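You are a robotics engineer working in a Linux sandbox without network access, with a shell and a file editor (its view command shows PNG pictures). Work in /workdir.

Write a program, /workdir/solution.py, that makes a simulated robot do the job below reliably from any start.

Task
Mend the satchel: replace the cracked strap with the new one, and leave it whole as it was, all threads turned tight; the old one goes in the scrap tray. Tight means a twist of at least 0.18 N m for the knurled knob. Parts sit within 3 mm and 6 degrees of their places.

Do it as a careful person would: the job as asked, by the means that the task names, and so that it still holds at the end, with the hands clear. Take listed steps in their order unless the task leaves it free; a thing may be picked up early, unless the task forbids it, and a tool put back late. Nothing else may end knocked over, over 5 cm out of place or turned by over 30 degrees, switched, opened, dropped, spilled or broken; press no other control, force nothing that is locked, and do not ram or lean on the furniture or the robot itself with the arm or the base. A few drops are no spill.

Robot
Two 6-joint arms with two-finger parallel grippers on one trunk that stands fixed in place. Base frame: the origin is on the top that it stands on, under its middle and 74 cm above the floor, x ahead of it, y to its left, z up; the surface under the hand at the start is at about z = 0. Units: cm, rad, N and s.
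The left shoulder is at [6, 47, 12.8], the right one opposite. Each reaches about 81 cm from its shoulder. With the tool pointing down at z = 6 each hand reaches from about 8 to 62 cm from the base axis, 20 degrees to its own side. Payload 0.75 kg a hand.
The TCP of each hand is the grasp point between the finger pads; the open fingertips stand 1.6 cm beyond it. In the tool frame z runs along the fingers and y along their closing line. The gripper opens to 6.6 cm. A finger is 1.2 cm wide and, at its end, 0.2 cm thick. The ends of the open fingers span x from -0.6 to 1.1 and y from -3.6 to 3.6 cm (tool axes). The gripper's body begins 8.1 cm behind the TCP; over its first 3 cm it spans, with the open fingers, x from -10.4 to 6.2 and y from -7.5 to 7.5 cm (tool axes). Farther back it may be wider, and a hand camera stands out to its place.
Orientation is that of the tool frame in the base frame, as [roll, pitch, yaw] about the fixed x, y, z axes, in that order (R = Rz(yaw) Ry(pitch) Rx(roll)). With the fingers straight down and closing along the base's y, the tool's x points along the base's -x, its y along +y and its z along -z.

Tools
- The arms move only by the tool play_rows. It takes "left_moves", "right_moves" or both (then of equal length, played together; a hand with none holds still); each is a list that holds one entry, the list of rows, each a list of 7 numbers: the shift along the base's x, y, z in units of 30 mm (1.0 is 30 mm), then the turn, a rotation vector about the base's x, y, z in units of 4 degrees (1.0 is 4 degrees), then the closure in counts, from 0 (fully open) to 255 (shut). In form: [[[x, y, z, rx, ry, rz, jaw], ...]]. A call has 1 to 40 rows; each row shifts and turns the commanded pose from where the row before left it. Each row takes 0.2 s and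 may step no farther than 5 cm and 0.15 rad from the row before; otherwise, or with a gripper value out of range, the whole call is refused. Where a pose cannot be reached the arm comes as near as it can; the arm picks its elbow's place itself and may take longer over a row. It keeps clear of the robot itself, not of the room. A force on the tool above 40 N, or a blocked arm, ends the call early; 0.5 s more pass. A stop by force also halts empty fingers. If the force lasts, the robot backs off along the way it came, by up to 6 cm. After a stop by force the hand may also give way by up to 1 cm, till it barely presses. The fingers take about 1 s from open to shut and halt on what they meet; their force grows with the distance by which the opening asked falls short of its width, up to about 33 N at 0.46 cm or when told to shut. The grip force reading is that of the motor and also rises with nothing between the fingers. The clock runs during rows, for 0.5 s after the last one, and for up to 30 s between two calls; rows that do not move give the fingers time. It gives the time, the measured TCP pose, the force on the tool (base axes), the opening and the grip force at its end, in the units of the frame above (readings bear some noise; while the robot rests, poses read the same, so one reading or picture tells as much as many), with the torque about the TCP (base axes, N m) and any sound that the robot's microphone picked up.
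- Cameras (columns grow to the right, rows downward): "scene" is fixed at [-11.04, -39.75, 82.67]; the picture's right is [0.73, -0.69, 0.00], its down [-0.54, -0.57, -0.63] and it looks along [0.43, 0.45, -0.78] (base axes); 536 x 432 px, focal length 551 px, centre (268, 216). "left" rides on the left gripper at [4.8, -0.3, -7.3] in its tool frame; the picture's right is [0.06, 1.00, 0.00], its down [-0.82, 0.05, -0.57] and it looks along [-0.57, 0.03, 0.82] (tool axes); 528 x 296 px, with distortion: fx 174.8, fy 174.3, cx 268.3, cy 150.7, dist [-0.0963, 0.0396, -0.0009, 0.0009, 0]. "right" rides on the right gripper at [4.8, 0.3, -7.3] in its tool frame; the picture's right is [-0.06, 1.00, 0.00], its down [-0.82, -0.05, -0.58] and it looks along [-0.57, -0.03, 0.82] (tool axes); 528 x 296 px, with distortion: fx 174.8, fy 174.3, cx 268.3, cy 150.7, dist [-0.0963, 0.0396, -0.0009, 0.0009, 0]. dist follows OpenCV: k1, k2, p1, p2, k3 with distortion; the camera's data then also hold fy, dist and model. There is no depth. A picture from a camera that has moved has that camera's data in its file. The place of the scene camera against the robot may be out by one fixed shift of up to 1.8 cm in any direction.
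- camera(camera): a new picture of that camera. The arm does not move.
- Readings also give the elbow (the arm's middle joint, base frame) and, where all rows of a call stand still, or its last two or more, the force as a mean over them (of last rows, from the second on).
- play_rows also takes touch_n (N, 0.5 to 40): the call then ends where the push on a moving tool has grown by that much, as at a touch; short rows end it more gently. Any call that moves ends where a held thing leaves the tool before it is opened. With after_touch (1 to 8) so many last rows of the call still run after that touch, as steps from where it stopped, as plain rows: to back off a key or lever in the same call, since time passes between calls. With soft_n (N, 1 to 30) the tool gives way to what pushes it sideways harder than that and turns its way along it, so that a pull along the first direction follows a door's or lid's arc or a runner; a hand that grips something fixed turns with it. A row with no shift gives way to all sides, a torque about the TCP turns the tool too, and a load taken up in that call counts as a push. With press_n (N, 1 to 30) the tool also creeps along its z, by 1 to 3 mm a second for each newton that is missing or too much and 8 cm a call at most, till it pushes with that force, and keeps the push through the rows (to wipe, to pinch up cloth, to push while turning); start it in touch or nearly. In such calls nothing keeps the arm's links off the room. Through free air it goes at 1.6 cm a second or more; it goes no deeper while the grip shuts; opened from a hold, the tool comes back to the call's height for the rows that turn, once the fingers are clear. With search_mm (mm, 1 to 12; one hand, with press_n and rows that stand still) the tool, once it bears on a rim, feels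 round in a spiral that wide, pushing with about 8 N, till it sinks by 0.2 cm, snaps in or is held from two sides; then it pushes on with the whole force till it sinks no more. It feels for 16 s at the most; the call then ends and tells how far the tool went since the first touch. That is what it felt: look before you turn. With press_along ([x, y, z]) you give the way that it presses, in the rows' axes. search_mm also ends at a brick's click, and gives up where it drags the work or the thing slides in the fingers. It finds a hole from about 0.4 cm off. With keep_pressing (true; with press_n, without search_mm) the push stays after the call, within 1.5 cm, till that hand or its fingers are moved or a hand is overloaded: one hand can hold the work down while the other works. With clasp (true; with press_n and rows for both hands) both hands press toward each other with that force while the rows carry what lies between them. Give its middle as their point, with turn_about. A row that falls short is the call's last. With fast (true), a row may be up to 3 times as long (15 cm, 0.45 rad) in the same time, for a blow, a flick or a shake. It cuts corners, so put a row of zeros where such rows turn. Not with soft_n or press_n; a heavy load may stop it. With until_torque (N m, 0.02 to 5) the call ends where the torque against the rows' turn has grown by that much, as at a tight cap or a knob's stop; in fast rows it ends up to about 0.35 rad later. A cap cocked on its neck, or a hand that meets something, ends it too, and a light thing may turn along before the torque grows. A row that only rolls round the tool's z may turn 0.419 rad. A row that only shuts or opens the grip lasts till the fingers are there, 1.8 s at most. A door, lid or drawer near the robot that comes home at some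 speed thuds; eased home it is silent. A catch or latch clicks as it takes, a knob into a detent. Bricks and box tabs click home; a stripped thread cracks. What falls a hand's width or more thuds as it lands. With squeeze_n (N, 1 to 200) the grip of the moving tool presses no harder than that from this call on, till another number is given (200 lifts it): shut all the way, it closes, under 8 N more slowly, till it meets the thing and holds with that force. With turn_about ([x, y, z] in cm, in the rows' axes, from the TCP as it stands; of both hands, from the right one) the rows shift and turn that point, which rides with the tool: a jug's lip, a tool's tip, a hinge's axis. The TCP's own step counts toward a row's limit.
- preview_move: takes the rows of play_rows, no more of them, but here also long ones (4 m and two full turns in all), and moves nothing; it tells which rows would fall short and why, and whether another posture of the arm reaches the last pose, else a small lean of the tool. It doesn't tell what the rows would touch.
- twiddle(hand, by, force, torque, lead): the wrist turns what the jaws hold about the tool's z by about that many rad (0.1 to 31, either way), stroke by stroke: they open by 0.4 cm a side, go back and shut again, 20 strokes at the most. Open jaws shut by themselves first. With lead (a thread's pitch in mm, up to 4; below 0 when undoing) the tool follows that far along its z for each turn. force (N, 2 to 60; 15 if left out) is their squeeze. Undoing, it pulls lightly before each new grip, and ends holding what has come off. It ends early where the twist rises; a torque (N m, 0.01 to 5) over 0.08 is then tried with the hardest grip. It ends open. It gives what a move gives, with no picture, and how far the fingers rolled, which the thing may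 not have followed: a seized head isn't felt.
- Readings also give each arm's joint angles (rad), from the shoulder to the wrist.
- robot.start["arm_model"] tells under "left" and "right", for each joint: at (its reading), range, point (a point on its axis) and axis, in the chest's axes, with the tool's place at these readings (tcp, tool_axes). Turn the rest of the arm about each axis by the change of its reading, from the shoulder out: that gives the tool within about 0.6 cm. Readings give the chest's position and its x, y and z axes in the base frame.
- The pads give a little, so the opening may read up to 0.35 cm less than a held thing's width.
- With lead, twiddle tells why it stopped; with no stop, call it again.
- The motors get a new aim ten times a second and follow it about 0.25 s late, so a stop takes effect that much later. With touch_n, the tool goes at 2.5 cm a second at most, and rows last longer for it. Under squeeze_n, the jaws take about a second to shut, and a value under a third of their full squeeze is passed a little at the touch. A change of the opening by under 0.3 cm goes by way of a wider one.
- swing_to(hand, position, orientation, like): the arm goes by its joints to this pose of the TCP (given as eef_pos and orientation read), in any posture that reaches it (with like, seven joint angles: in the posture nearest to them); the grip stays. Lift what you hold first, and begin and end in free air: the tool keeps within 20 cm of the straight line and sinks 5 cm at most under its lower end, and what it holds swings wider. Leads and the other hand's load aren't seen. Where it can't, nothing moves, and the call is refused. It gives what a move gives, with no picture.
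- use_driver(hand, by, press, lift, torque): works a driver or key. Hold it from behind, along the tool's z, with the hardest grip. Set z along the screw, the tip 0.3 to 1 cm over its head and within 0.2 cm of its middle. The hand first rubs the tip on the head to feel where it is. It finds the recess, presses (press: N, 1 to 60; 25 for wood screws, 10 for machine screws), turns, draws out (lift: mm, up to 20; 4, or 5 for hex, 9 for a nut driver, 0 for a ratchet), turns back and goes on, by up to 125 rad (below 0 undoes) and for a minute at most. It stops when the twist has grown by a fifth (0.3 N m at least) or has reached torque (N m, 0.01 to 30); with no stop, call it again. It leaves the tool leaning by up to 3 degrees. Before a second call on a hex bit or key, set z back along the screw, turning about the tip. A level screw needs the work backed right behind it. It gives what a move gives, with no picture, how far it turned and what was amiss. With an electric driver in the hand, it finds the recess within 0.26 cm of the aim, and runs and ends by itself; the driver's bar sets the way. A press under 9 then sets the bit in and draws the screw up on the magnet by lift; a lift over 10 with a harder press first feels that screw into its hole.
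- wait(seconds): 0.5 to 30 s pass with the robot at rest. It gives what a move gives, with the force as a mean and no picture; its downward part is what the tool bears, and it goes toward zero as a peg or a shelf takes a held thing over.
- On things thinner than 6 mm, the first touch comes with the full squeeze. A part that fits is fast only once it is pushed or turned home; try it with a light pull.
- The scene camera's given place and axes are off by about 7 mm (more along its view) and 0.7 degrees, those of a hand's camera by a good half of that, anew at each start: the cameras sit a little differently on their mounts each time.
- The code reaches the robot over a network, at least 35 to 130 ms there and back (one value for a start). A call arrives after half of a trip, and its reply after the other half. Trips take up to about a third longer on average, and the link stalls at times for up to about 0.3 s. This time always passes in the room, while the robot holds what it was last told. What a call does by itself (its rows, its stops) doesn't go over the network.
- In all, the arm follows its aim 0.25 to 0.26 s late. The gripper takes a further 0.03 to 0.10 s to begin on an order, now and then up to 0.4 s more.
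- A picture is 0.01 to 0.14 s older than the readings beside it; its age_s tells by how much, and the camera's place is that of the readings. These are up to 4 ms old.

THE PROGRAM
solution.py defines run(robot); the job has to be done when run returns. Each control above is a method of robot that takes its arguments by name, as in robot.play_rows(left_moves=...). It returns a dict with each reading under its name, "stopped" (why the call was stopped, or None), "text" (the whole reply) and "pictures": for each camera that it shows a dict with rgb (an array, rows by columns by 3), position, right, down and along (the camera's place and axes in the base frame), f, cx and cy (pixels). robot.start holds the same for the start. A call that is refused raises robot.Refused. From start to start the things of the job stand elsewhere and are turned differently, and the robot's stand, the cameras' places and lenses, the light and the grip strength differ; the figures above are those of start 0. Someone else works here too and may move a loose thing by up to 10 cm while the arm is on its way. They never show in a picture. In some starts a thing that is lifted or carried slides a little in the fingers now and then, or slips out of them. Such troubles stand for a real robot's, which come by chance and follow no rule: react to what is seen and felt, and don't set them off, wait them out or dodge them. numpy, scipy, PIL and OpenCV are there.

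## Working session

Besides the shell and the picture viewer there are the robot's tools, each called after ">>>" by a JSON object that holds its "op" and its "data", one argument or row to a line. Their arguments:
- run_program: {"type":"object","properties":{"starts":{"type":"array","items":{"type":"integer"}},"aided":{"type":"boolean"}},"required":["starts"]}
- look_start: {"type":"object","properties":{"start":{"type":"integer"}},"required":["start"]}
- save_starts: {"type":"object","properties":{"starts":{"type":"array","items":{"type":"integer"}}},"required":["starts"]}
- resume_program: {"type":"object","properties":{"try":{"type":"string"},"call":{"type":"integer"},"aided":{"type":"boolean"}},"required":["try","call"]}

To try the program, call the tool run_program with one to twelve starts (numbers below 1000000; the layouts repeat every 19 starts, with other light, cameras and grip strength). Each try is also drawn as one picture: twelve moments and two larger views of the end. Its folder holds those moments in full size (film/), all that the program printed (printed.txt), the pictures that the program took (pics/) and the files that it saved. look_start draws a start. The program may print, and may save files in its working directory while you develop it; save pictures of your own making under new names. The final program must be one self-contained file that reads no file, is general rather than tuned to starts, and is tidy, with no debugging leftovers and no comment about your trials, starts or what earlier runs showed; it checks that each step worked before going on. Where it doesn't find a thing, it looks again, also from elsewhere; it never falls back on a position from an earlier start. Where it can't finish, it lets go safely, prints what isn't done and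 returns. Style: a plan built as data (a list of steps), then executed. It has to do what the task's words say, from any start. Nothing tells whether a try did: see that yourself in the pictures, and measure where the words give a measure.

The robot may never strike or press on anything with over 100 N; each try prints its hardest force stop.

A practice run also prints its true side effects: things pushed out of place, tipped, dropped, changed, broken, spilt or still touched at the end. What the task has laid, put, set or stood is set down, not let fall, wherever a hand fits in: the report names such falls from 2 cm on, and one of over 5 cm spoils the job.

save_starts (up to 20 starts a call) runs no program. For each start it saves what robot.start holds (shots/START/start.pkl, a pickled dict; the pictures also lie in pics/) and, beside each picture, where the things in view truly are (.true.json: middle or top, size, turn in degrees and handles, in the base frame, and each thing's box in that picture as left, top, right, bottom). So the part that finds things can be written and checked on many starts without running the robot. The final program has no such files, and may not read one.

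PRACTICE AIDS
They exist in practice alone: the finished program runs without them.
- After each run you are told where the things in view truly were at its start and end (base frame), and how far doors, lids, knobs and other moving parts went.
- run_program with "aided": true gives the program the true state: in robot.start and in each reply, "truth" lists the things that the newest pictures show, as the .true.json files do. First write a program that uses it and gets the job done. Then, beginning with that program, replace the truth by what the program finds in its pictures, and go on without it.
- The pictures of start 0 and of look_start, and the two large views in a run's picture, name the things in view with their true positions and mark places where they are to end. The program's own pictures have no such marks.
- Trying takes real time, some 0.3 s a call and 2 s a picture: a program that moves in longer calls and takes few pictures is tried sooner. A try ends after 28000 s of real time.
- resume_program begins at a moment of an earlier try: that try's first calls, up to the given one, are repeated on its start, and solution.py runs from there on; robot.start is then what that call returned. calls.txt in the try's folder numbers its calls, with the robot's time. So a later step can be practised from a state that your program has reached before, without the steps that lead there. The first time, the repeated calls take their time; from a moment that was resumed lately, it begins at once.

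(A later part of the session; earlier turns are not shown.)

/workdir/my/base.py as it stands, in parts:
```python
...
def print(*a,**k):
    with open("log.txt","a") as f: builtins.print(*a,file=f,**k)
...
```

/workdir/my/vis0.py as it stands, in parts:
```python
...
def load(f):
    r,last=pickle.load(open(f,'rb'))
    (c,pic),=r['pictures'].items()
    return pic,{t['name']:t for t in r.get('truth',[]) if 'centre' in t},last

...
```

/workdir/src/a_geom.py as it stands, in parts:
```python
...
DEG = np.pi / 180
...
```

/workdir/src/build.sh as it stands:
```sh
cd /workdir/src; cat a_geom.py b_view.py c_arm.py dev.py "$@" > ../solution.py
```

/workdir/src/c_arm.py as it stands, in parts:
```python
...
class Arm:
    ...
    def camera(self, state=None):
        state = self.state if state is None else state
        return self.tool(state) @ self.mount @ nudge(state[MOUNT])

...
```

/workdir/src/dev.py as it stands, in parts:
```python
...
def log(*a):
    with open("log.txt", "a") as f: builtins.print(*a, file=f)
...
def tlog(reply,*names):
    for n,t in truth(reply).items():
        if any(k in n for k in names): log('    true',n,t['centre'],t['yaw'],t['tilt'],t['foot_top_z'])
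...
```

```bash
cd /workdir/src; wc -l *; cat a_geom.py b_view.py
```

```text
   98 a_geom.py
  123 b_view.py
    1 build.sh
  233 c_arm.py
   37 dev.py
   24 x1.py
   13 x2.py
   25 x3.py
   31 x4.py
   25 x5.py
   57 x6.py
   30 x7.py
   33 x8.py
   20 x9.py
  750 total
import cv2
import numpy as np
from scipy.optimize import least_squares
from scipy.spatial.transform import Rotation

X, Y, Z = np.eye(3)
DEG = np.pi / 180


def pose(position=(0, 0, 0), turn=(0, 0, 0)):
    """A rigid motion from a shift and a rotation vector or matrix."""
    turn = np.asarray(turn, float)
    t = np.eye(4)
    t[:3, :3] = turn if turn.ndim == 2 else cv2.Rodrigues(turn)[0]
    t[:3, 3] = position
    return t


def nudge(v):
    return pose(v[:3], v[3:6])


def inv(t):
    return pose(-t[:3, :3].T @ t[:3, 3], t[:3, :3].T)


def carry(t, points):
    return np.asarray(points, float) @ t[:3, :3].T + t[:3, 3]


def gap(a, b):
    """Shift and rotation vector, in base axes, that take pose b to pose a."""
    return np.r_[a[:3, 3] - b[:3, 3], Rotation.from_matrix(a[:3, :3] @ b[:3, :3].T).as_rotvec()]


def moved(t, v):
    """Pose t shifted, and turned about its own origin, in base axes."""
    v = np.r_[v, np.zeros(6 - len(v))]
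    return pose(t[:3, 3] + v[:3], nudge(v)[:3, :3] @ t[:3, :3])


def heading(t):
    return np.arctan2(t[1, 0], t[0, 0])


def wrap(angle):
    return (angle + np.pi) % (2 * np.pi) - np.pi


def norm(v):
    return float(np.linalg.norm(v))


def squared(axes):
    """The rotation nearest to three rounded axes."""
    u, _, vt = np.linalg.svd(np.array(axes, float).T)
    return u @ vt


def line(a, b, n):
    """Rows of point and direction along a straight edge."""
    a, b = np.array(a, float), np.array(b, float)
    share = (np.arange(n)[:, None] + 0.5) / n
    return np.hstack([a + (b - a) * share, np.tile((b - a) / norm(b - a), (n, 1))])


def arc(centre, radius, first, last, n):
    """Rows of point and direction along a level arc, its angles in degrees."""
    a = (first + (last - first) * (np.arange(n) + 0.5) / n) * DEG
    out = np.stack([np.cos(a), np.sin(a), 0 * a], 1)
    return np.hstack([centre + radius * out, np.sign(last - first) * np.cross(Z, out)])


def mirrored(curve):
    """A curve and its image across y = 0, both running the same way round."""
    return np.vstack([curve, curve * [1, -1, 1, -1, 1, -1]])


DOWN = pose(turn=np.diag([-1.0, 1.0, -1.0]))

FLAP_Z = 6.0
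STITCHES = mirrored(np.vstack([
    line((-2.3, 2.3, 0), (-2.3, 9.95, 0), 16), arc((0.5, 9.95, 0), 2.8, 180, 90, 8),
    line((0.5, 12.75, 0), (7.95, 12.75, 0), 13), line((8.25, 12.4, 0), (8.25, 0, 0), 18),
    line((-8.77, 2.0, -0.34), (-8.77, 10.65, -0.34), 16), arc((-6.77, 10.65, -0.34), 2.0, 180, 90, 6),
    line((-6.77, 12.65, -0.34), (-1.95, 12.65, -0.34), 8)]))
STRAP_SEAM = mirrored(np.vstack([
    line((-8.75, 0, 0.4), (-8.75, 0.2, 0.4), 1), line((-8.62, 0.38, 0.4), (-7.35, 1.35, 0.4), 6),
    line((-7.1, 1.42, 0.4), (-4.8, 1.42, 0.4), 6), line((-2.6, 1.42, 0.4), (2.08, 1.42, 0.4), 10),
    arc((2.08, 0, 0.4), 1.42, 90, 0, 5)]))
STRAP_EDGE = mirrored(np.vstack([
    line((-9, 0.45, 0.4), (-7.35, 1.7, 0.4), 5), line((-7.2, 1.7, 0.4), (-4.7, 1.7, 0.4), 5),
    line((-3, 1.7, 0.4), (2.1, 1.7, 0.4), 10), arc((2.1, 0, 0.4), 1.7, 90, 0, 6)]))
KNOB = np.vstack([arc((0, 0, z), r, 360, 0, 72) for r, z in ((1.2, 0), (1.3, 0.86), (0.93, 1.25), (0.45, 1.55))])
COMPASS = arc((0, 0, 0), 1, 0, 360, 36)[:, :2]
FINGER = np.vstack([line((1.611, 1.928, -2.35), (0.908, 0.318, 1.216), 14),
                    line((0.613, 0.003, 1.535), (0.229, -0.011, 1.504), 3),
                    line((-0.335, 0.054, 0.934), (-1.943, 0.504, -3.425), 14)])


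class View:
    """One picture with its lens and the camera's pose in the base frame."""

    def __init__(self, picture):
        self.rgb = np.asarray(picture["rgb"], np.float32)
        red, green, blue = np.moveaxis(self.rgb, -1, 0)
        self.pale = green + blue + 20
        self.warm = (red - blue) / (red + blue + 20)
        red, green, blue = np.moveaxis(cv2.GaussianBlur(self.rgb, (0, 0), 0.9), -1, 0)
        self.brass = (green - blue) / (green + blue + 10)
        self.focal = np.array([picture["f"], picture.get("fy", picture["f"])])
        self.centre = np.array([picture["cx"], picture["cy"]]) - 0.5
        self.dist = picture.get("dist", np.zeros(5))
        self.pose = pose(picture["position"], squared([picture[k] for k in ("right", "down", "along")]))

    def project(self, points):
        """Pixels of points in the camera's frame."""
        x, y = np.moveaxis(points[..., :2] / np.maximum(points[..., 2:], 0.1), -1, 0)
        k1, k2, p1, p2, k3 = self.dist
        r2 = x * x + y * y
        radial = 1 + r2 * (k1 + r2 * (k2 + r2 * k3))
        bent = np.stack([x * radial + 2 * p1 * x * y + p2 * (r2 + 2 * x * x),
                         y * radial + p1 * (r2 + 2 * y * y) + 2 * p2 * x * y], -1)
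        return bent * self.focal + self.centre

    def inside(self, pixels, margin=3):
        size = np.array(self.rgb.shape[1::-1])
        return ((pixels > margin) & (pixels < size - 1 - margin)).all(-1)

    def sample(self, image, pixels):
        flat = np.clip(pixels, -9, 9999).reshape(len(pixels), -1, 2).astype(np.float32)
        values = cv2.remap(image, flat, None, cv2.INTER_LINEAR, borderMode=cv2.BORDER_REPLICATE)
        return values.reshape(pixels.shape[:-1] + image.shape[2:])

    def profiles(self, image, place, curve, reach, spread=2):
        """Image values across a model curve, in half-pixel steps from its left to its right."""
        pixels = self.project(carry(place, curve[:, :3]))
        along = self.project(carry(place, curve[:, :3] + 0.02 * curve[:, 3:])) - pixels
        along /= np.linalg.norm(along, axis=1, keepdims=True) + 1e-9
        across = along[:, ::-1] * [-1, 1]
        steps = np.arange(-2 * reach, 2 * reach + 1) / 2
        grid = (pixels[:, None, None] + steps[:, None, None] * across[:, None, None]
                + np.arange(-spread, spread + 1)[:, None] * along[:, None, None])
        return pixels, across, self.sample(image, grid).mean(2)

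    def misses(self, place, marks):
        """How far, in pixels, the model lies beside the marks (rows: point, pixel, normal)."""
        return ((self.project(carry(place, marks[:, :3])) - marks[:, 3:5]) * marks[:, 5:7]).sum(1)

    def stitches(self, place, curve, reach, flank=3, least=0.25):
        """Marks on the thin bright lines nearest to a model curve."""
        k = 2 * flank
        pixels, across, rows = self.profiles(self.pale, place, curve, reach + flank, 3)
        rise = np.log(rows[:, k:-k] / np.maximum(rows[:, :-2 * k], rows[:, 2 * k:]))
        best = rise.argmax(1) + k
        steps = np.arange(1 - k, k)
        near = np.take_along_axis(rows, best[:, None] + steps, 1)
        floor = 0.6 * near[:, [0, -1]].max(1) + 0.4 * near.max(1)
        weight = np.maximum(near - floor[:, None], 0) + 1e-9
        offset = (best + weight @ steps / weight.sum(1)) / 2 - reach - flank
        found = pixels + offset[:, None] * across
        keep = (rise.max(1) > least) & self.inside(found) & self.inside(pixels)
        return np.hstack([curve[:, :3], found, across])[keep]

    def edges(self, image, place, curve, reach, least):
        """Marks where an image's values rise most steeply across a model curve."""
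        pixels, across, rows = self.profiles(image, place, curve, reach + 2, 1)
        rise = rows[:, 6:-2] - rows[:, 2:-6]
        best = rise.argmax(1)
        near = np.take_along_axis(rows, best[:, None] + np.arange(9), 1)
        weight = np.maximum(np.diff(near), 0) ** 2 + 1e-12
        offset = (best + weight @ (np.arange(8) - 3.5) / weight.sum(1)) / 2 - reach
        found = pixels + offset[:, None] * across
        keep = (rise.max(1) > least) & self.inside(found) & self.inside(pixels)
        return np.hstack([curve[:, :3], found, across])[keep]

    def finger_edges(self, place, width, reach):
        """Marks where the dark fingers end."""
        curve = mirrored(FINGER + [0, width / 2, 0, 0, 0, 0])
        pixels, across, rows = self.profiles(self.rgb.max(2) + 8, place, curve, reach + 4)
        rise = np.log(rows[:, 12:-4] / rows[:, 4:-12]) * (rows[:, 4:-12] < 80)
        best = rise.argmax(1) + 9
        weight = np.maximum(np.diff(np.take_along_axis(rows, best[:, None] + np.arange(-6, 7), 1)), 0) ** 2 + 1e-9
        offset = (best + weight @ (np.arange(12) - 5.5) / weight.sum(1)) / 2 - reach - 4
        found = pixels + offset[:, None] * across
        return np.hstack([curve[:, :3], found, across])[(rise.max(1) > 0.45) & self.inside(found)]


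def settle_fit(view, place_of, marks_of, mean, cov, reaches, start=None, noise=0.35):
    """Fit parameters with a Gaussian prior so that a model lies on its marks in a picture.

    Returns the parameters, their covariance and the marks that agree."""
    root = np.linalg.cholesky(cov)
    u = np.zeros(len(mean)) if start is None else np.linalg.solve(root, start - mean)
    for reach in reaches:
        marks = marks_of(view, place_of(mean + root @ u), reach)
        scale = max(reach / 5, 0.5)
        for _ in range(3):
            miss = view.misses(place_of(mean + root @ u), marks)
            slope = np.stack([view.misses(place_of(mean + root @ (u + 1e-3 * e)), marks) - miss
                              for e in np.eye(len(u))], 1) / 1e-3
            weight = 1 / (1 + (miss / scale) ** 2) / (2 * noise * scale) ** 2
            info = np.eye(len(u)) + slope.T @ (weight[:, None] * slope)
            u = u - np.linalg.solve(info, u + slope.T @ (weight * miss))
    fitted = mean + root @ u
    return fitted, root @ np.linalg.inv(info) @ root.T, marks[np.abs(view.misses(place_of(fitted), marks)) < 1.2]


def satchel_marks(view, place, reach):
    return view.stitches(place, STITCHES, reach)


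def strap_marks(view, place, reach):
    if reach > 3:
        return view.edges(view.warm, place, STRAP_EDGE, reach, 0.06)
    return view.stitches(place, STRAP_SEAM, reach, 2, 0.06)


def knob_marks(view, place, reach):
    rim = np.unique((view.project(carry(place, KNOB[:, :3])) @ COMPASS.T).argmax(0))
    return view.edges(view.brass, place, KNOB[rim], reach, 0.1)
```

```bash
cd /workdir/src; cat c_arm.py dev.py
```

```text
class Trouble(Exception):
    """A step did not work."""


JOINTS = [0, 1, 3, 4, 5, 6]
WRIST = 20.0
OFFSETS, MOUNT, THING, SLACK = (slice(i, i + 6) for i in (0, 6, 12, 18))
SLACK_SD = np.r_[[0.06] * 3, [0.12 * DEG] * 3]


class Arm:
    """One arm: its kinematics, what its camera has taught about its errors, and its moves."""

    def __init__(self, robot, side):
        self.robot, self.side = robot, side
        start = robot.start
        model = start["arm_model"][side]
        chest = pose(start["chest position"], squared(start["chest axes"]))
        self.zero = np.array(model["at"])[JOINTS]
        self.limits = np.array(model["range"])[JOINTS]
        self.pivots = carry(chest, np.array(model["point"])[JOINTS])
        axes = np.array(model["axis"])[JOINTS] @ chest[:3, :3].T
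        self.axes = axes / np.linalg.norm(axes, axis=1, keepdims=True)
        self.home = chest @ pose(model["tcp"], squared(model["tool_axes"]))
        self.jaw, self.sense, self.bias = 0, None, None
        self.clockwise = np.sign(self.axes[5] @ self.home[:3, 2])
        self.take(start)
        self.aim = self.q.copy()
        self.mount = inv(self.forward(self.q)) @ View(start["pictures"][side]).pose
        self.state, self.origin = np.zeros(24), np.eye(4)
        self.cov = np.diag(np.r_[np.array([1, 1.2, 1.2, 2.5, 2.5, 2.5]) * DEG, [0.5] * 3, [0.3 * DEG] * 3,
                                 np.ones(6), SLACK_SD] ** 2)

    def links(self, q):
        frames = [np.eye(4)]
        for pivot, axis, angle in zip(self.pivots, self.axes, q - self.zero):
            turn = cv2.Rodrigues(axis * angle)[0]
            frames.append(frames[-1] @ pose(pivot - turn @ pivot, turn))
        return frames

    def forward(self, q):
        return self.links(q)[-1] @ self.home

    def jacobian(self, q):
        frames = self.links(q)
        tcp = (frames[-1] @ self.home)[:3, 3]
        axes = np.array([f[:3, :3] @ a for f, a in zip(frames, self.axes)])
        pivots = np.array([carry(f, p) for f, p in zip(frames, self.pivots)])
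        return np.hstack([np.cross(axes, tcp - pivots), axes]).T

    def inverse(self, target, q):
        """Joint angles near q for a pose, or None if it is out of reach."""
        for _ in range(40):
            miss = gap(target, self.forward(q))
            if np.abs(miss).max() < 1e-5:
                return q
            step = np.linalg.lstsq(self.jacobian(q), miss, rcond=1e-5)[0]
            q = q + step * min(1, 0.3 / np.abs(step).max())
        return None

    def take(self, reply):
        """Keep the readings of a reply."""
        self.reply = reply
        read = pose(reply[self.side + "_eef_pos"],
                    Rotation.from_euler("xyz", reply[self.side + "_orientation"]).as_matrix())
        angles = np.array(reply[self.side + "_joint angles"])[JOINTS]
        both = np.vstack([self.jacobian(angles) / np.r_[[0.015] * 3, [6e-4] * 3][:, None], np.eye(6) / 1e-3])
        miss = gap(read, self.forward(angles)) / np.r_[[0.015] * 3, [6e-4] * 3]
        self.q = angles + np.linalg.lstsq(both, np.r_[miss, np.zeros(6)], rcond=None)[0]
        self.width = reply[self.side + "_grip_width"]
        self.force = np.array(reply[self.side + "_contact_force"])
        return reply

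    def tool(self, state=None):
        """Where the tool truly is."""
        state = self.state if state is None else state
        return moved(self.forward(self.q + state[OFFSETS]), state[SLACK])

    def camera(self, state=None):
        state = self.state if state is None else state
        return self.tool(state) @ self.mount @ nudge(state[MOUNT])

    def place(self, state=None):
        """Where the watched thing is."""
        return moved(self.origin, (self.state if state is None else state)[THING])

    def watch(self, place, sd):
        self.origin = place
        self.forget(THING, 0, sd)
        self.cov[OFFSETS, OFFSETS] += np.eye(6) * (0.1 * DEG) ** 2

    def forget(self, part, mean, sd):
        self.state[part] = mean
        self.cov[part, :] = self.cov[:, part] = 0
        self.cov[part, part] = np.diag(np.square(sd))

    def angles_for(self, target, seed=None):
        """The joint readings at which the tool is truly at a pose, or None."""
        seed = self.q if seed is None else seed
        q = self.inverse(moved(target, -self.state[SLACK]), seed + self.state[OFFSETS])
        return None if q is None else q - self.state[OFFSETS]

    def picture(self):
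        view = View(self.robot.camera(camera=self.side)["pictures"][self.side])
        view.pose = self.camera()
        return view

    def fit_mount(self, view):
        """Learn from the fingers' outline how the camera sits on the hand."""
        def place_of(v):
            return inv(self.mount @ nudge(v))

        def marks_of(view, place, reach):
            return view.finger_edges(place, self.width, reach)

        prior = np.diag(np.r_[[0.5] * 3, [0.3 * DEG] * 3] ** 2)
        fits = [settle_fit(view, place_of, marks_of, np.zeros(6), prior, (30, 20, 12, 6, 3), np.r_[0, 0, z, 0, 0, 0])
                for z in (0, -0.9, 0.9)]
        mount, cov, marks = max(fits, key=lambda fit: len(fit[2]))
        if len(marks) < 48:
            return False
        self.forget(MOUNT, mount, np.zeros(6))
        self.cov[MOUNT, MOUNT] = cov
        return True

    def fit(self, view, marks_of, enough, wide=False):
        """Learn from a picture where the hand is against the watched thing."""
        def place_of(state):
            return inv(self.camera(state)) @ self.place(state)

        self.forget(SLACK, 0, SLACK_SD)
        self.cov[THING, THING] += np.diag([0.05, 0.05, 0, 0, 0, 0.1 * DEG]) ** 2
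        if wide:
            draws = np.random.default_rng(0).multivariate_normal(self.state, self.cov / 2, 11)
            fits = [settle_fit(view, place_of, marks_of, self.state, self.cov, (24, 16, 10, 6, 3, 3), start)
                    for start in [self.state, *draws]]
        else:
            fits = [settle_fit(view, place_of, marks_of, self.state, self.cov, (8, 5, 3, 3))]
        state, cov, marks = max(fits, key=lambda fit: len(fit[2]))
        self.seen = len(marks)
        if len(marks) < enough:
            return False
        self.state, self.cov = state, cov
        view.pose = self.camera()
        return True

    def fit_held(self, view, marks_of, guess, sd):
        """The pose of a held thing in the tool's frame, and how many marks agree with it."""
        to_camera = inv(self.mount @ nudge(self.state[MOUNT]))
        v, _, marks = settle_fit(view, lambda v: to_camera @ guess @ nudge(v), marks_of, np.zeros(6),
                                 np.diag(np.square(sd)), (12, 8, 5, 3, 3, 2))
        return guess @ nudge(v), len(marks)

    def play(self, aims, **options):
        """Send the command through a list of joint angles, one row each."""
        poses = [self.forward(q) for q in [self.aim, *aims]]
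        steps = [gap(b, a) for a, b in zip(poses, poses[1:])]
        rows = [[*map(float, s[:3] / 3), *map(float, s[3:] / (4 * DEG)), self.jaw] for s in steps]
        reply = self.take(self.robot.play_rows(**{self.side + "_moves": [rows]}, **options))
        self.aim = self.q.copy() if reply["stopped"] else aims[-1]
        return reply

    def lead(self, q, sense=0):
        """How far the command has to lead the joints, against the arm's weight and their friction."""
        reach = norm((carry(self.forward(q), -WRIST * Z) - self.pivots[1])[:2])
        return (np.array([0, -0.41 * reach, -9, 0, 0, 0]) + sense * np.array([5, 0.25 * reach, 8, 2, 2, 5])) * 1e-3

    def follow(self, path, **options):
        """Lead the joints along a path of readings."""
        known = [self.q, *path]
        aims = [q + self.lead(q, np.clip((q - known[max(i - 2, 0)]) / 2e-3, -1, 1)) for i, q in enumerate(path)]
        for i in range(0, len(aims), 40):
            reply = self.play(aims[i:i + 40], **options)
            if reply["stopped"]:
                break
        return reply

    def glide(self, target, pace=2.5, **options):
        """Move the tool in a straight line to a true pose."""
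        here = self.tool()
        way = gap(target, here)
        n = int(np.ceil(max(norm(way[:3]) / pace, norm(way[3:]) / 0.08, 1.5) * 1.5))
        path, q = [], self.q
        for share in (1 - np.cos(np.pi * np.arange(1, n + 1) / n)) / 2:
            q = self.angles_for(moved(here, way * share), q)
            if q is None:
                raise Trouble(f"the {self.side} arm cannot reach {np.round(target[:3, 3])}")
            path.append(q)
        return self.follow(path, **options)

    def grip(self, width, **options):
        self.jaw = int(np.clip(round(255 * (1 - width / 6.6)), 0, 255))
        return self.play([self.aim], **options)

    def relax(self):
        """Bring the command to the middle of the friction, where the joints rest most firmly."""
        return self.play([self.q + self.lead(self.q)])

    def settle(self, target, within=0.06, tries=7, towards=-Z):
        """Come to a pose finely: every joint arrives from the same side, so its friction repeats."""
        goal = self.angles_for(target)
        if goal is None:
            raise Trouble(f"the {self.side} arm cannot reach {np.round(target[:3, 3])}")
        sense = np.sign(np.linalg.solve(self.jacobian(goal), np.r_[towards, 0, 0, 0]) + 1e-3)
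        if not np.array_equal(sense, self.sense):
            self.sense, self.bias = sense, np.zeros(6)
        run_up = 2 * (self.lead(goal, sense) - self.lead(goal)) + 0.008 * sense
        for attempt in range(tries):
            aim = goal + self.lead(goal, sense) + self.bias
            self.play([aim - share * run_up for share in (1, 1, 0.45, 0.25, 0.1, 0, 0)])
            miss = gap(self.tool(), target)
            self.bias = self.bias + (goal - self.q) * (0.9 if norm(miss[:3]) > 0.25 else 0.5)
            if norm(miss[:3] * [1, 1, 0.4]) < within * (1 + attempt / 5) and norm(miss[3:]) < 0.6 * DEG:
                break
        self.tries = attempt + 1
        return miss

    def anchor(self):
        """Name the commanded pose outright, in free air, so that it is known exactly."""
        here = self.forward(self.q)
        aim = self.q.copy()
        self.take(self.robot.swing_to(hand=self.side, position=here[:3, 3].tolist(),
                                      orientation=Rotation.from_matrix(here[:3, :3]).as_euler("xyz").tolist()))
        self.aim = aim

    def roll(self, angle, step=0.25, rise=0.0, **options):
        """Turn the last joint alone; a positive angle is clockwise from above."""
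        n = int(np.ceil(abs(angle) / step))
        way = np.linalg.solve(self.jacobian(self.aim), np.r_[rise * Z, 0, 0, 0])
        way[5] += angle * self.clockwise
        return self.play([self.aim + way * (i + 1) / n for i in range(n)], **options)


import pickle, builtins
np.set_printoptions(suppress=True, precision=2, linewidth=170)
def log(*a):
    with open("log.txt", "a") as f: builtins.print(*a, file=f)
def e6(v): return np.r_[v[:3], v[3:] / DEG]
def p6(t): return e6(gap(t, np.eye(4)))
def truth(reply): return {t['name']: t for t in reply.get('truth', []) if 'centre' in t}
def tlog(reply,*names):
    for n,t in truth(reply).items():
        if any(k in n for k in names): log('    true',n,t['centre'],t['yaw'],t['tilt'],t['foot_top_z'])
FLAT=np.array([1,1,0.02,0.1*DEG,0.1*DEG,3*DEG])
def snap(arm, name, wide=False, marks=satchel_marks, enough=35, show=('knob','new')):
    r = arm.robot.camera(camera=arm.side); view = View(r['pictures'][arm.side]); view.pose = arm.camera()
    ok = marks and arm.fit(view, marks, enough, wide)
    log('snap', name, ok, getattr(arm,'seen',0), 'tool in thing', e6(gap(inv(arm.place()) @ arm.tool(), DOWN)), 'thing',p6(arm.place()),'w', arm.width)
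    tlog(r,*show); arm.truth=truth(r)
    pickle.dump(dict(pic=r['pictures'][arm.side], cam=arm.camera(), tool=arm.tool(), sat=arm.place(), truth=truth(r), width=arm.width, ok=ok), open(name + '.pkl', 'wb'))
    cv2.imwrite(name + '.png', r['pictures'][arm.side]['rgb'][..., ::-1])
    return view
def rl(a,tag):
    r=a.reply; h=a.side
    log('  ',tag,'t',r['time_s'],'tool',e6(gap(inv(a.place()) @ a.tool(), DOWN)),'lead',np.round((a.aim-a.q)*1e3),'F',r[h+'_contact_force'],'M',r[h+'_wrist_torque'],'w',a.width,r[h+'_grip_force'],r['stopped'] or '', {k:v for k,v in r.items() if 'sound' in k or 'heard' in k or 'mic' in k} or '')
def at(a,u,v,z,yaw=0): return a.place() @ pose((u, v, z), yaw*DEG*Z) @ DOWN
def lift(a,h):
    q=a.angles_for(moved(a.tool(),Z*h)); a.follow([a.q+(q-a.q)*k for k in (0.3,0.7,1,1)])
def revive(robot):
    """Make a resumed start look like a real one."""
    log('start keys',list(robot.start))
    if 'arm_model' not in robot.start or len(robot.start.get('pictures',{}))<3:
        old=pickle.load(open(f'/workdir/shots/{START}/start.pkl','rb'))
        r=dict(robot.wait(seconds=0.5)); r['pictures']={}; T={}
        for c in ('left','right','scene'):
            p=robot.camera(camera=c); r['pictures'].update(p['pictures']); T.update(truth(p))
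        r['truth']=list(T.values()); r['arm_model']=old['arm_model']
        robot.start=r
```

```bash
cd /workdir/src; for f in x6.py x7.py x8.py x9.py; do echo "#### $f"; cat $f; done; cat ../my/lib.py; ls ../my ../runs; ls ../runs/018_start14; cat ../runs/018_start14/printed.txt | tail -20
```

```text
#### x6.py
def relative(a, view):
    base = inv(a.camera()) @ a.satchel()
    v, cov, marks = settle_fit(view, lambda v: base @ nudge(v), lambda p, r: view.stitches(p, STITCHES, r), np.zeros(6), np.diag(np.r_[[0.5]*3, [2*DEG]*3]**2), (16, 10, 5, 3, 3))
    t = inv(base @ nudge(v)) @ inv(a.camera()) @ a.tool()
    log('   relative', len(marks), e6(gap(t, DOWN)))
    return t
def at(a,u,v,z,yaw=0): return a.satchel() @ pose((u, v, z), yaw*DEG*Z) @ DOWN
def lift(a,h):
    q=a.angles_for(moved(a.tool(),Z*h)); a.follow([a.q+(q-a.q)*k for k in (0.3,0.7,1,1)])
def raw(a,name):
    r = a.robot.camera(camera=a.side)
    pickle.dump(dict(pic=r['pictures'][a.side], cam=a.camera(), tool=a.tool(), sat=a.satchel(), truth=truth(r), width=a.width), open(name + '.pkl', 'wb'))
    cv2.imwrite(name + '.png', r['pictures'][a.side]['rgb'][..., ::-1]); log('raw',name); tlog(r,'knob','cracked','new')
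    return r
def undo(a):
    a.glide(at(a,-2,0,8)); snap(a,'b1')
    a.glide(at(a,0,0,4.5)); rl(a,'glide'); a.grip(4.0); snap(a,'b2')
    a.glide(at(a,0,0,2.8)); rl(a,'glide'); total=0
    for i in range(9):
        e=a.settle(at(a,0,0,2.2+0.016*total)); rl(a,f'settled {a.tries}'); a.relax(); rl(a,'relaxed')
        q6=a.aim[5]; a.roll(2.95-q6); rl(a,'wound')
        a.grip(0,squeeze_n=20); rl(a,'grip')
        a.roll(-5.9); rl(a,'rolled'); total+=5.9
        aim=a.aim.copy(); z=a.tool()[2,3]; lift(a,0.45); rl(a,'pull'); log('rise',a.tool()[2,3]-z)
        if a.tool()[2,3]-z>0.25 and i>4: break
        a.play([aim]); a.grip(4.0); a.roll(q6+2.95); rl(a,'back'); snap(a,f's{i}')
    lift(a,0.6); rl(a,'lift'); a.roll(q6+2.95); snap(a,'free')
    a.glide(at(a,3,-7,3.2)); rl(a,'over'); snap(a,'over')
    a.glide(at(a,3,-7,1.6),pace=0.4); rl(a,'down'); snap(a,'down')
    a.grip(4.5); a.glide(at(a,3,-7,5)); snap(a,'left_knob')
def old(a,robot):
    a.take(robot.wait(seconds=0.5))
    a.glide(moved(at(a,-2,0,12),[0,4,0])); snap(a,'l0',True)
    a.glide(at(a,-3.65,0,7)); snap(a,'l1'); a.grip(5.2)
    a.glide(at(a,-3.65,0,3.5)); snap(a,'l2')
    a.glide(at(a,-3.65,0,2.2)); a.settle(at(a,-3.65,0,1.7)); rl(a,'settled'); a.relax(); a.grip(0,squeeze_n=20); rl(a,'grip'); snap(a,'l3')
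    lift(a,1.0); rl(a,'lift'); lift(a,1.5); rl(a,'lift'); r=snap(a,'l4')
    t=[t for t in robot.start['truth'] if t['name']=='scrap tray' and 'centre' in t][0]
    yaw=wrap((t['yaw']+90)*DEG)
    goal=pose((*t['centre'][:2],0),yaw*Z)@pose((-1.3,0,2.0))@DOWN
    a.glide(moved(goal,Z*8)); raw(a,'l5'); a.glide(moved(goal,Z*2)); raw(a,'l6')
    for k in (1,0.5,0,-0.5): a.glide(moved(goal,Z*k)); rl(a,f'tray {k}')
    raw(a,'l7'); a.grip(5.0); a.glide(moved(goal,Z*10)); raw(a,'l8')
    a.glide(pose((32, 26, 22)) @ DOWN)
def run(robot):
    arms = boot(robot); a = arms['right']
    undo(a); a.glide(pose((32, -26, 22)) @ DOWN); a.grip(6.6)
    arms['left'].forget(SATCHEL,a.state[SATCHEL],[1.5,1.5,0.05])
    old(arms['left'],robot); a.take(arms['left'].reply)
    for i,(u,v,z,yaw) in enumerate([(-2,0,8,0),(-4,0,4,0),(0,0,3.5,0),(-2,-2,4,60),(-2,2,4,-60),(-2,0,4,-90)]):
        a.glide(at(a,u,v,z,yaw)); snap(a,f'p{i}')
    a.glide(at(a,-2,0,10)); a.roll(0.01)
    t=truth(robot.start)['new strap']; log(t)
    s=pose(t['centre'],t['yaw']*DEG*Z)
    a.glide(pose((*t['centre'][:2],16))@DOWN); raw(a,'n0')
    for i,(dx,dy,z,yaw) in enumerate([(3,0,8,0),(0,3,8,90),(0,-3,8,-90),(0,0,5,0),(0,0,5,60),(0,0,5,-60)]):
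        a.glide(pose((t['centre'][0],t['centre'][1],z+1),0*Z)@pose((dx,dy,0))@DOWN); a.roll(-yaw*DEG+1e-3); raw(a,f'n{i+1}'); a.roll(yaw*DEG+1e-3)
#### x7.py
START=14
def run(robot):
    revive(robot)
    a=Arm(robot,'right'); T=truth(robot.start); k=T['leather satchel']
    a.anchor(); a.glide(pose((32,-26,22))@DOWN); log('mount', a.fit_mount(a.picture()), e6(a.state[MOUNT]))
    sat=pose((*k['centre'][:2],6),(k['yaw']+90)*DEG*Z)@pose((-3,0,0)); a.watch(sat,FLAT)
    a.glide(moved(at(a,-2,0,13),[0,-3,0])); snap(a,'b0',True); a.glide(at(a,-2,0,7)); snap(a,'b1'); sat=a.place()
    t=T['new strap']; a.watch(pose((*t['centre'][:2],t['foot_top_z'][0]),(t['yaw']+90)*DEG*Z)@pose((2.6,0,0)),[1.5,1.5,0.5,6*DEG,6*DEG,5*DEG])
    a.glide(moved(at(a,-2,0,13),[0,0,0])); a.glide(at(a,-2,0,8)); snap(a,'n0',True,strap_marks,25)
    a.glide(at(a,-3.55,0,4)); snap(a,'n1',False,strap_marks,25); a.grip(5.2)
    a.glide(at(a,-3.55,0,2.3)); a.settle(at(a,-3.55,0,1.8)); a.relax(); snap(a,'n2',False,strap_marks,25)
    a.grip(0,squeeze_n=25); rl(a,'grip'); held=inv(a.tool())@a.place(); sd=np.r_[0.3,0.1,0.3,2*DEG,4*DEG,2*DEG]
    def measure(name,held,**k):
        v=snap(a,name,**k); held,n=a.fit_held(v,strap_marks,held,sd); log('held',n,e6(gap(inv(held),DOWN))); return held
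    held=measure('n3',held,marks=None)
    lift(a,1); a.glide(moved(a.tool(),Z*8.5)); held=measure('n4',held,marks=None)
    a.watch(sat,FLAT*0.5)
    def over(z,du=0,dv=0): return a.place()@pose((du,dv,z))@inv(held)
    def where(): log('      strap in satchel',p6(inv(a.place())@a.tool()@held))
    a.glide(over(3)); held=measure('i0',held,wide=True); where()
    a.glide(over(1.6)); held=measure('i1',held); where()
    for i,(du,dv) in enumerate([(0,0),(0.1,0),(-0.1,0),(0,0.1),(0,-0.1),(0.2,0),(0,0.2),(0,0)]):
        log('TRY',du,dv)
        a.settle(over(1.2,du,dv),within=0.04); rl(a,f'settled {a.tries}'); where()
        for z in (0.7,0.2,-0.15):
            a.glide(over(z,du,dv)); rl(a,f'down {z}'); where()
        held=measure(f'j{i}',held); where()
        if i==7: break
        lift(a,0.8); lift(a,0.8); held=measure(f'k{i}',held); where()
    a.relax(); a.grip(5.2); measure('m0',held); a.glide(at(a,-3.55,0,4)); measure('m1',inv(a.tool())@a.place()); where()
#### x8.py
START=14
def knob_at(a,view,guess,sd=(0.4,0.4,0.01)):
    base=inv(a.camera())@guess
    v,cov,m=settle_fit(view,lambda x:base@nudge(x),knob_marks,np.zeros(6),np.diag(np.r_[sd,.001,.001,.001]**2),(14,8,5,3))
    log('   knob',len(m),p6(inv(a.place())@guess@nudge(v))[:3]); return guess@nudge(v)
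def run(robot):
    revive(robot)
    a=Arm(robot,'right'); T=truth(robot.start); k=T['leather satchel']
    a.anchor(); a.glide(moved(a.tool(),Z*6)); a.grip(6.6); a.glide(pose((32,-26,22))@DOWN); log('mount', a.fit_mount(a.picture()), e6(a.state[MOUNT]))
    sat=pose((*k['centre'][:2],6),(k['yaw']+90)*DEG*Z)@pose((-3,0,0)); a.watch(sat,FLAT)
    a.glide(moved(at(a,-2,0,13),[0,-3,0])); snap(a,'b0',True); a.glide(at(a,-2,0,7)); snap(a,'b1')
    a.glide(at(a,3,-7,5)); a.grip(4.4); kn=knob_at(a,snap(a,'b2'),a.place()@pose((3,-7,0)))
    a.glide(kn@pose((0,0,2.5))@DOWN); a.settle(kn@pose((0,0,1.9))@DOWN,within=0.04); a.relax(); a.grip(0,squeeze_n=20); rl(a,'grip')
    kn=knob_at(a,snap(a,'b3'),kn); held=inv(a.tool())@kn; log('held',e6(gap(inv(held),DOWN)))
    def over(z,du=0,dv=0): return a.place()@pose((du,dv,z))@inv(held)
    def where(): log('      knob in satchel',p6(inv(a.place())@a.tool()@held))
    lift(a,1.0); lift(a,1.0); a.glide(over(1.9)); knob_at(a,snap(a,'i0'),a.tool()@held); where()
    for i,(du,dv) in enumerate([(0.1,0),(0.2,0),(0.3,0),(0,0.15),(0,-0.25),(-0.15,0),(0,0)]):
        log('TRY',du,dv)
        a.settle(over(1.45,du,dv),within=0.04); rl(a,f'settled {a.tries}'); where()
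        for z in (1.1,0.85):
            a.glide(over(z,du,dv)); rl(a,f'down {z}'); where()
        knob_at(a,snap(a,f'j{i}'),a.tool()@held); where()
        if i==6: break
        lift(a,0.8)
    q6=a.aim[5]; a.roll(-2.95-q6); rl(a,'backed'); where()
    for k in range(4): a.roll(5.9/4); rl(a,'on'); where()
    aim=a.aim.copy(); lift(a,0.3); rl(a,'pull'); where(); a.play([aim]); 
    a.grip(4.0); a.roll(q6-2.95); snap(a,'s0')
    for i in range(4):
        a.settle(at(a,0,0,2.75-0.1*i)); a.relax(); q6=a.aim[5]; a.roll(-2.95-q6); a.grip(0,squeeze_n=20); rl(a,'grip')
        for k in range(2): a.roll(5.9/2); rl(a,'on')
        a.grip(4.0); a.roll(q6-2.95); snap(a,f's{i+1}')
#### x9.py
START=14
def run(robot):
    revive(robot)
    a=Arm(robot,'right'); T=truth(robot.start); k=T['leather satchel']
    a.anchor(); a.glide(moved(a.tool(),Z*6)); a.grip(6.6); a.glide(pose((32,-26,22))@DOWN); log('mount', a.fit_mount(a.picture()), e6(a.state[MOUNT]))
    sat=pose((*k['centre'][:2],6),(k['yaw']+90)*DEG*Z)@pose((-3,0,0)); a.watch(sat,FLAT)
    a.glide(moved(at(a,-2,0,13),[0,-3,0])); snap(a,'b0',True); a.glide(at(a,-2,0,7)); snap(a,'b1')
    a.glide(at(a,0,0,4.5)); a.grip(4.0); snap(a,'b2'); a.glide(at(a,0,0,2.8))
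    for i in range(3):
        a.settle(at(a,0,0,2.35-0.08*i)); a.relax(); q6=a.aim[5]; a.roll(-2.95-q6); a.grip(0,squeeze_n=20 if i<2 else 200); rl(a,'grip')
        n=4 if i==0 else 40; high=0
        for k in range(n):
            a.roll(5.9/n if i<2 else 0.04); rl(a,f'on {k}'); 
            if '\n' in a.reply['text'] and ('sound' in a.reply['text'] or 'crack' in a.reply['text']): log(a.reply['text'])
            m=a.reply['right_wrist_torque'][2]
            if i>0 and m>0.3: high+=1
            if high>2 : break
        a.grip(4.0); a.roll(q6-a.aim[5]); snap(a,f's{i+1}')
    log(robot.camera(camera='right')['truth'])
    a.glide(at(a,0,0,8))
import sys; sys.path.insert(0,'/workdir/my')
exec(open('/workdir/src/a_geom.py').read()); exec(open('/workdir/src/b_view.py').read()); exec(open('/workdir/src/c_arm.py').read())
import pickle, json, glob
import vis0
from vis0 import rect, draw, sheet
np.set_printoptions(suppress=True, precision=2, linewidth=170)
def e6(v): return np.r_[v[:3], v[3:] / DEG]
def gain(im): return np.clip((im/255.)**0.6*290,0,255).astype(np.uint8)
def grid(im,u0,v1,res):
    im=np.ascontiguousarray(im)
    for u in np.arange(-10,6): 
        x=int((u-u0)/res); cv2.line(im,(x,0),(x,14),(0,255,0),1); cv2.putText(im,str(u),(x+2,24),0,0.45,(0,255,0))
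        for v in range(-2,3): cv2.circle(im,(x,int((v1-v)/res)),1,(0,255,0),-1)
    return im
../my:
V0.npy
V1.npy
V2.npy
a.png
b.png
base.py
cal.pkl
cal2.pkl
e1.py
e2.py
e3.py
e4.py
e5.py
id1.py
k1.py
k2.py
k3.py
k4.py
k5.py
k6.py
kin.pkl
lib.py
mont.py
ov0.png
ov1.png
ov2.png
ov3.png
overview.py
t1.py
t2.py
t3.py
t4.py
t5.py
t6.py
t7.py
t8.py
t9.py
vis0.py

../runs:
002_start1
003_start0
004_start5
005_start14
005_start16
005_start5
008_start14
008_start16
008_start5
009_start5
010_start5
011_start5
012_start5
013_start5
014_start0
014_start14
014_start16
014_start5
015_start14
016_start14
017_start14
018_start14
b0.pkl
b0.png
b1.pkl
b1.png
b2.pkl
b2.png
calls.txt
film
film.png
log.txt
pics
printed.txt
s1.pkl
s1.png
s2.pkl
s2.png
s3.pkl
s3.png
solution.py
```

```bash
cd /workdir; tail -12 runs/018_start14/calls.txt | cut -c1-200; python3 -c "
import json
for t in json.load(open('shots/14/pics/000_scene.true.json')) if isinstance(json.load(open('shots/14/pics/000_scene.true.json')),list) else json.load(open('shots/14/pics/000_scene.true.json')).items(): print(t)
" | cut -c1-400; ls shots/14 shots/14/pics; tail -1 runs/018_start14/log.txt; cat my/vis0.py | head -80
```

```text
489 686.5 s play_rows
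490 687.4 s play_rows
491 688.1 s play_rows
492 688.9 s play_rows
493 689.7 s play_rows
494 690.5 s play_rows
495 691.3 s play_rows
496 692.3 s play_rows
497 694.9 s play_rows
498 695.0 s camera
499 695.1 s camera
500 696.5 s play_rows
('time_s', 0.0)
('things', [{'name': 'leather satchel', 'centre': [24.2, -0.8, 3.6], 'size': [26.2, 24.2, 7.2], 'yaw': -75.0, 'tilt': 0, 'foot_top_z': [0.0, 7.2], 'box': [168, 214, 305, 332]}, {'name': 'new strap', 'centre': [36.5, -32.4, 0.6], 'size': [3.7, 12.8, 1.2], 'yaw': -76.0, 'tilt': 0, 'foot_top_z': [0.0, 1.2], 'box': [378, 271, 399, 322]}, {'name': 'knurled knob', 'centre': [21.3, -1.6, 7.2], 'size': [2
shots/14:
pics
start.pkl

shots/14/pics:
000_left.json
000_left.png
000_left.true.json
000_right.json
000_right.png
000_right.true.json
000_scene.json
000_scene.png
000_scene.true.json
[{'name': 'leather satchel', 'centre': [23.4, -3.3, 3.6], 'size': [26.2, 24.2, 7.2], 'yaw': -73.0, 'tilt': 0, 'foot_top_z': [0.0, 7.2]}, {'name': 'new strap', 'centre': [18.0, -5.0, 6.6], 'size': [3.7, 12.8, 1.2], 'yaw': -73.0, 'tilt': 0, 'foot_top_z': [6.0, 7.2]}, {'name': 'knurled knob', 'centre': [20.5, -4.1, 7.2], 'size': [2.6, 2.6, 1.6], 'yaw': -176.0, 'tilt': 0, 'foot_top_z': [6.4, 8.0]}, {'name': 'cracked strap', 'centre': [44.0, 27.4, 1.0], 'size': [3.7, 12.8, 1.2], 'yaw': -75.0, 'tilt': 0, 'foot_top_z': [0.4, 1.6]}, {'name': 'scrap tray', 'top': [43.5, 27.1, 0.4], 'size': [10.4, 16.4], 'yaw': -74.0}, {'name': 'scrap tray', 'centre': [43.5, 27.1, 1.3], 'size': [11.0, 17.0, 2.5], 'yaw': -74.0, 'tilt': 0, 'foot_top_z': [0.0, 2.5]}, {'name': 'strap rest', 'centre': [38.2, -25.4, 0.9], 'size': [8.0, 15.0, 1.7], 'yaw': -86.0, 'tilt': 0, 'foot_top_z': [0.0, 1.7]}, {'name': 'leaflet', 'centre': [60.7, -5.4, 13.3], 'size': [42.0, 19.3, 26.5], 'yaw':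 -84.0, 'tilt': 0, 'foot_top_z': [0.0, 26.5]}]
import numpy as np, cv2, pickle, json
from scipy.spatial.transform import Rotation as Rot
def T_of(p,R):
    T=np.eye(4); T[:3,:3]=R; T[:3,3]=p; return T
def Rz(a): return Rot.from_euler('z',a,degrees=True).as_matrix()
def camT(pic):
    R=np.array([pic['right'],pic['down'],pic['along']]).T
    u,_,v=np.linalg.svd(R)
    return T_of(pic['position'],u@v)
def proj(pic,P):
    x=P[...,0]/P[...,2]; y=P[...,1]/P[...,2]
    k1,k2,p1,p2,k3=pic.get('dist',[0]*5)
    r2=x*x+y*y; d=1+k1*r2+k2*r2*r2+k3*r2**3
    xd=x*d+2*p1*x*y+p2*(r2+2*x*x); yd=y*d+p1*(r2+2*y*y)+2*p2*x*y
    return np.stack([pic['f']*xd+pic['cx']-0.5,pic.get('fy',pic['f'])*yd+pic['cy']-0.5],-1)
def ap(T,P): return P@T[:3,:3].T+T[:3,3]
def rect(pic,Tco,u0,u1,v0,v1,res,z=0):
    U,V=np.meshgrid(np.arange(u0,u1,res),np.arange(v1,v0,-res))
    P=ap(Tco,np.stack([U,V,U*0+z],-1))
    q=proj(pic,P).astype(np.float32); q[P[...,2]<0.5]=-10
    return cv2.remap(pic['rgb'],q[...,0],q[...,1],cv2.INTER_CUBIC)
def load(f):
    r,last=pickle.load(open(f,'rb'))
    (c,pic),=r['pictures'].items()
    return pic,{t['name']:t for t in r.get('truth',[]) if 'centre' in t},last

def delta(x):
    return T_of(x[:3],Rot.from_rotvec(x[3:]).as_matrix())
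def seg(a,b,n):
    t=(np.arange(n)+.5)/n
    a=np.array(a,float);b=np.array(b,float)
    return a+(b-a)*t[:,None], np.tile((b-a)/np.linalg.norm(b-a),(n,1))
def arc(c,r,a0,a1,n):
    a=np.radians(a0+(a1-a0)*(np.arange(n)+.5)/n); s=np.sign(a1-a0)
    return np.array(c)+r*np.stack([np.cos(a),np.sin(a),0*a],1), s*np.stack([-np.sin(a),np.cos(a),0*a],1)
SP0=np.array([-2.55,8.0,12.75,2.8,-9.02,12.65,2.0,-0.34])
def stitches(sp=SP0):
    ff,fr,fw,r1,bf,bw,r2,bz=sp
    parts=[]
    for s in (1,-1):
        parts+=[seg((ff,s*2.3,0),(ff,s*(fw-r1),0),14),arc((ff+r1,s*(fw-r1),0),r1,180,180-90*s,7),seg((ff+r1,s*fw,0),(fr-.3,s*fw,0),13),seg((fr,s*(fw-.3),0),(fr,0,0),18),
                seg((bf,s*1.5,bz),(bf,s*(bw-r2),bz),16),arc((bf+r2,s*(bw-r2),bz),r2,180,180-90*s,6),seg((bf+r2,s*bw,bz),(-2.2,s*bw,bz),8)]
    return np.vstack([p[0] for p in parts]),np.vstack([p[1] for p in parts])
def samp(img,q):
    sh=q.shape[:-1]
    q=q.reshape(sh[0],-1,2).astype(np.float32)
    o=cv2.remap(img,q[...,0],q[...,1],cv2.INTER_LINEAR,borderMode=cv2.BORDER_REPLICATE)
    return o.reshape(sh+img.shape[2:])
def ridges(pic,Tco,P,D,reach):
    rgb=pic['rgb'].astype(np.float32); H,W=rgb.shape[:2]
    g=np.log(rgb[...,1]+rgb[...,2]+20)
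    C=ap(Tco,P); q=proj(pic,C); t=proj(pic,ap(Tco,P+0.02*D))-q
    t/=np.linalg.norm(t,axis=1,keepdims=True); n=np.stack([-t[:,1],t[:,0]],1)
    ok=(C[:,2]>2)&(np.hypot(C[:,0],C[:,1])<1.95*C[:,2])&(q[:,0]>3)&(q[:,0]<W-4)&(q[:,1]>3)&(q[:,1]<H-4)
    w=6
    s=np.arange(-2*reach-w,2*reach+w+1)*0.5
    pts=q[:,None,None]+s[None,:,None,None]*n[:,None,None]+np.arange(-3,4)[None,None,:,None]*t[:,None,None]
    pr=samp(g,pts).mean(2)
    r=pr[:,w:-w]-np.maximum(pr[:,:-2*w],pr[:,2*w:])
    r2=pr[:,w:-w]-0.5*(pr[:,:-2*w]+pr[:,2*w:])
    i=np.clip(np.argmax(r,1),1,r.shape[1]-2); a=np.arange(len(i))
    # centroid
    off=np.zeros(len(i))
    for j in a:
        k=i[j]+w; p=pr[j,k-5:k+6]; p=np.exp(p); base=max(p[0],p[-1]); v=np.clip(p-(base+0.4*(p.max()-base)),0,None)
        off[j]=s[k]+(v@np.arange(-5,6))*0.5/max(v.sum(),1e-6)
    st=r[a,i]
    ok&=st>0.25
    return q+off[:,None]*n,n,ok,st
from scipy.optimize import least_squares
def fit_satchel(pic,Tco,sp=SP0,reaches=(24,16,10,6,3,3)):
    P,D=stitches(sp)
    for reach in reaches:
        q,n,ok,st=ridges(pic,Tco,P,D,reach)
        def f(x): return np.r_[((proj(pic,ap(Tco@delta(x),P[ok]))-q[ok])*n[ok]).sum(1),x[:3]*0.2,x[3:]*5]
        r=least_squares(f,np.zeros(6),loss='cauchy',f_scale=max(reach/5,0.5))
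        Tco=Tco@delta(r.x)
    res=r.fun[:-6]
    ok[ok]=np.abs(res)<1.2
    return Tco,ok,q,n,np.sqrt(np.mean(res[np.abs(res)<1.2]**2)) if ok.any() else 9
```

```bash
cd /workdir/src; cat > x10.py <<'EOF'
START=14
def run(robot):
    r=robot.start
    log(r['text'])
    for k in range(90):
        r=robot.play_rows(right_moves=[[[0,0,0,0,0,-0.04/(4*DEG),255]]])
        log(k,r['right_joint angles'][6],r['right_wrist_torque'],r['right_contact_force'],r['right_grip_width'],r['stopped'],[ (t['yaw'],t['centre']) for t in r.get('truth',[]) if t['name'] in('knurled knob','leather satchel') and 'centre' in t])
        if r['right_wrist_torque'][2]>0.15:
            p=robot.camera(camera='right'); tlog(p,'knob','satchel','new')
        if r['right_wrist_torque'][2]>0.6 or abs(r['right_joint angles'][6])>3.0: break
    log(r['text'])
EOF
sh build.sh x10.py
```

```text
(no output)
```

>>> {"op": "resume_program", "data": {
  "try": "018_start14",
  "call": 495,
  "aided": true
}}

```text
start 14: the program ran to its end; ended at 766 s after 112 calls; force stops 0; side effects: none; picture: runs/019_start14/film.png
truly, at the start (base frame, cm): leather satchel middle [24.2, -0.8, 3.6], turned -75.0 degrees; new strap middle [36.5, -32.4, 0.6], turned -76.0 degrees; knurled knob middle [21.3, -1.6, 7.2], turned -75.0 degrees; cracked strap middle [18.8, -2.3, 6.6], turned -75.0 degrees; scrap tray top [43.4, 27.5, 0.4], turned -75.0 degrees; scrap tray middle [43.4, 27.5, 1.3], turned -75.0 degrees; strap rest middle [38.2, -25.5, 0.9], turned -85.0 degrees; leaflet middle [60.7, -5.4, 13.3], turned -84.0 degrees
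truly, at the end (base frame, cm): leather satchel middle [23.9, -2.8, 3.6], turned -75.0 degrees; new strap middle [18.5, -4.3, 6.5], turned -75.0 degrees; knurled knob middle [21.0, -3.6, 7.2], turned 117.0 degrees; cracked strap middle [44.0, 27.4, 1.0], turned -75.0 degrees; scrap tray top [43.5, 27.1, 0.4], turned -74.0 degrees; scrap tray middle [43.5, 27.1, 1.3], turned -74.0 degrees; strap rest middle [38.2, -25.4, 0.9], turned -86.0 degrees; leaflet middle [60.7, -5.4, 13.3], turned -84.0 degrees
```

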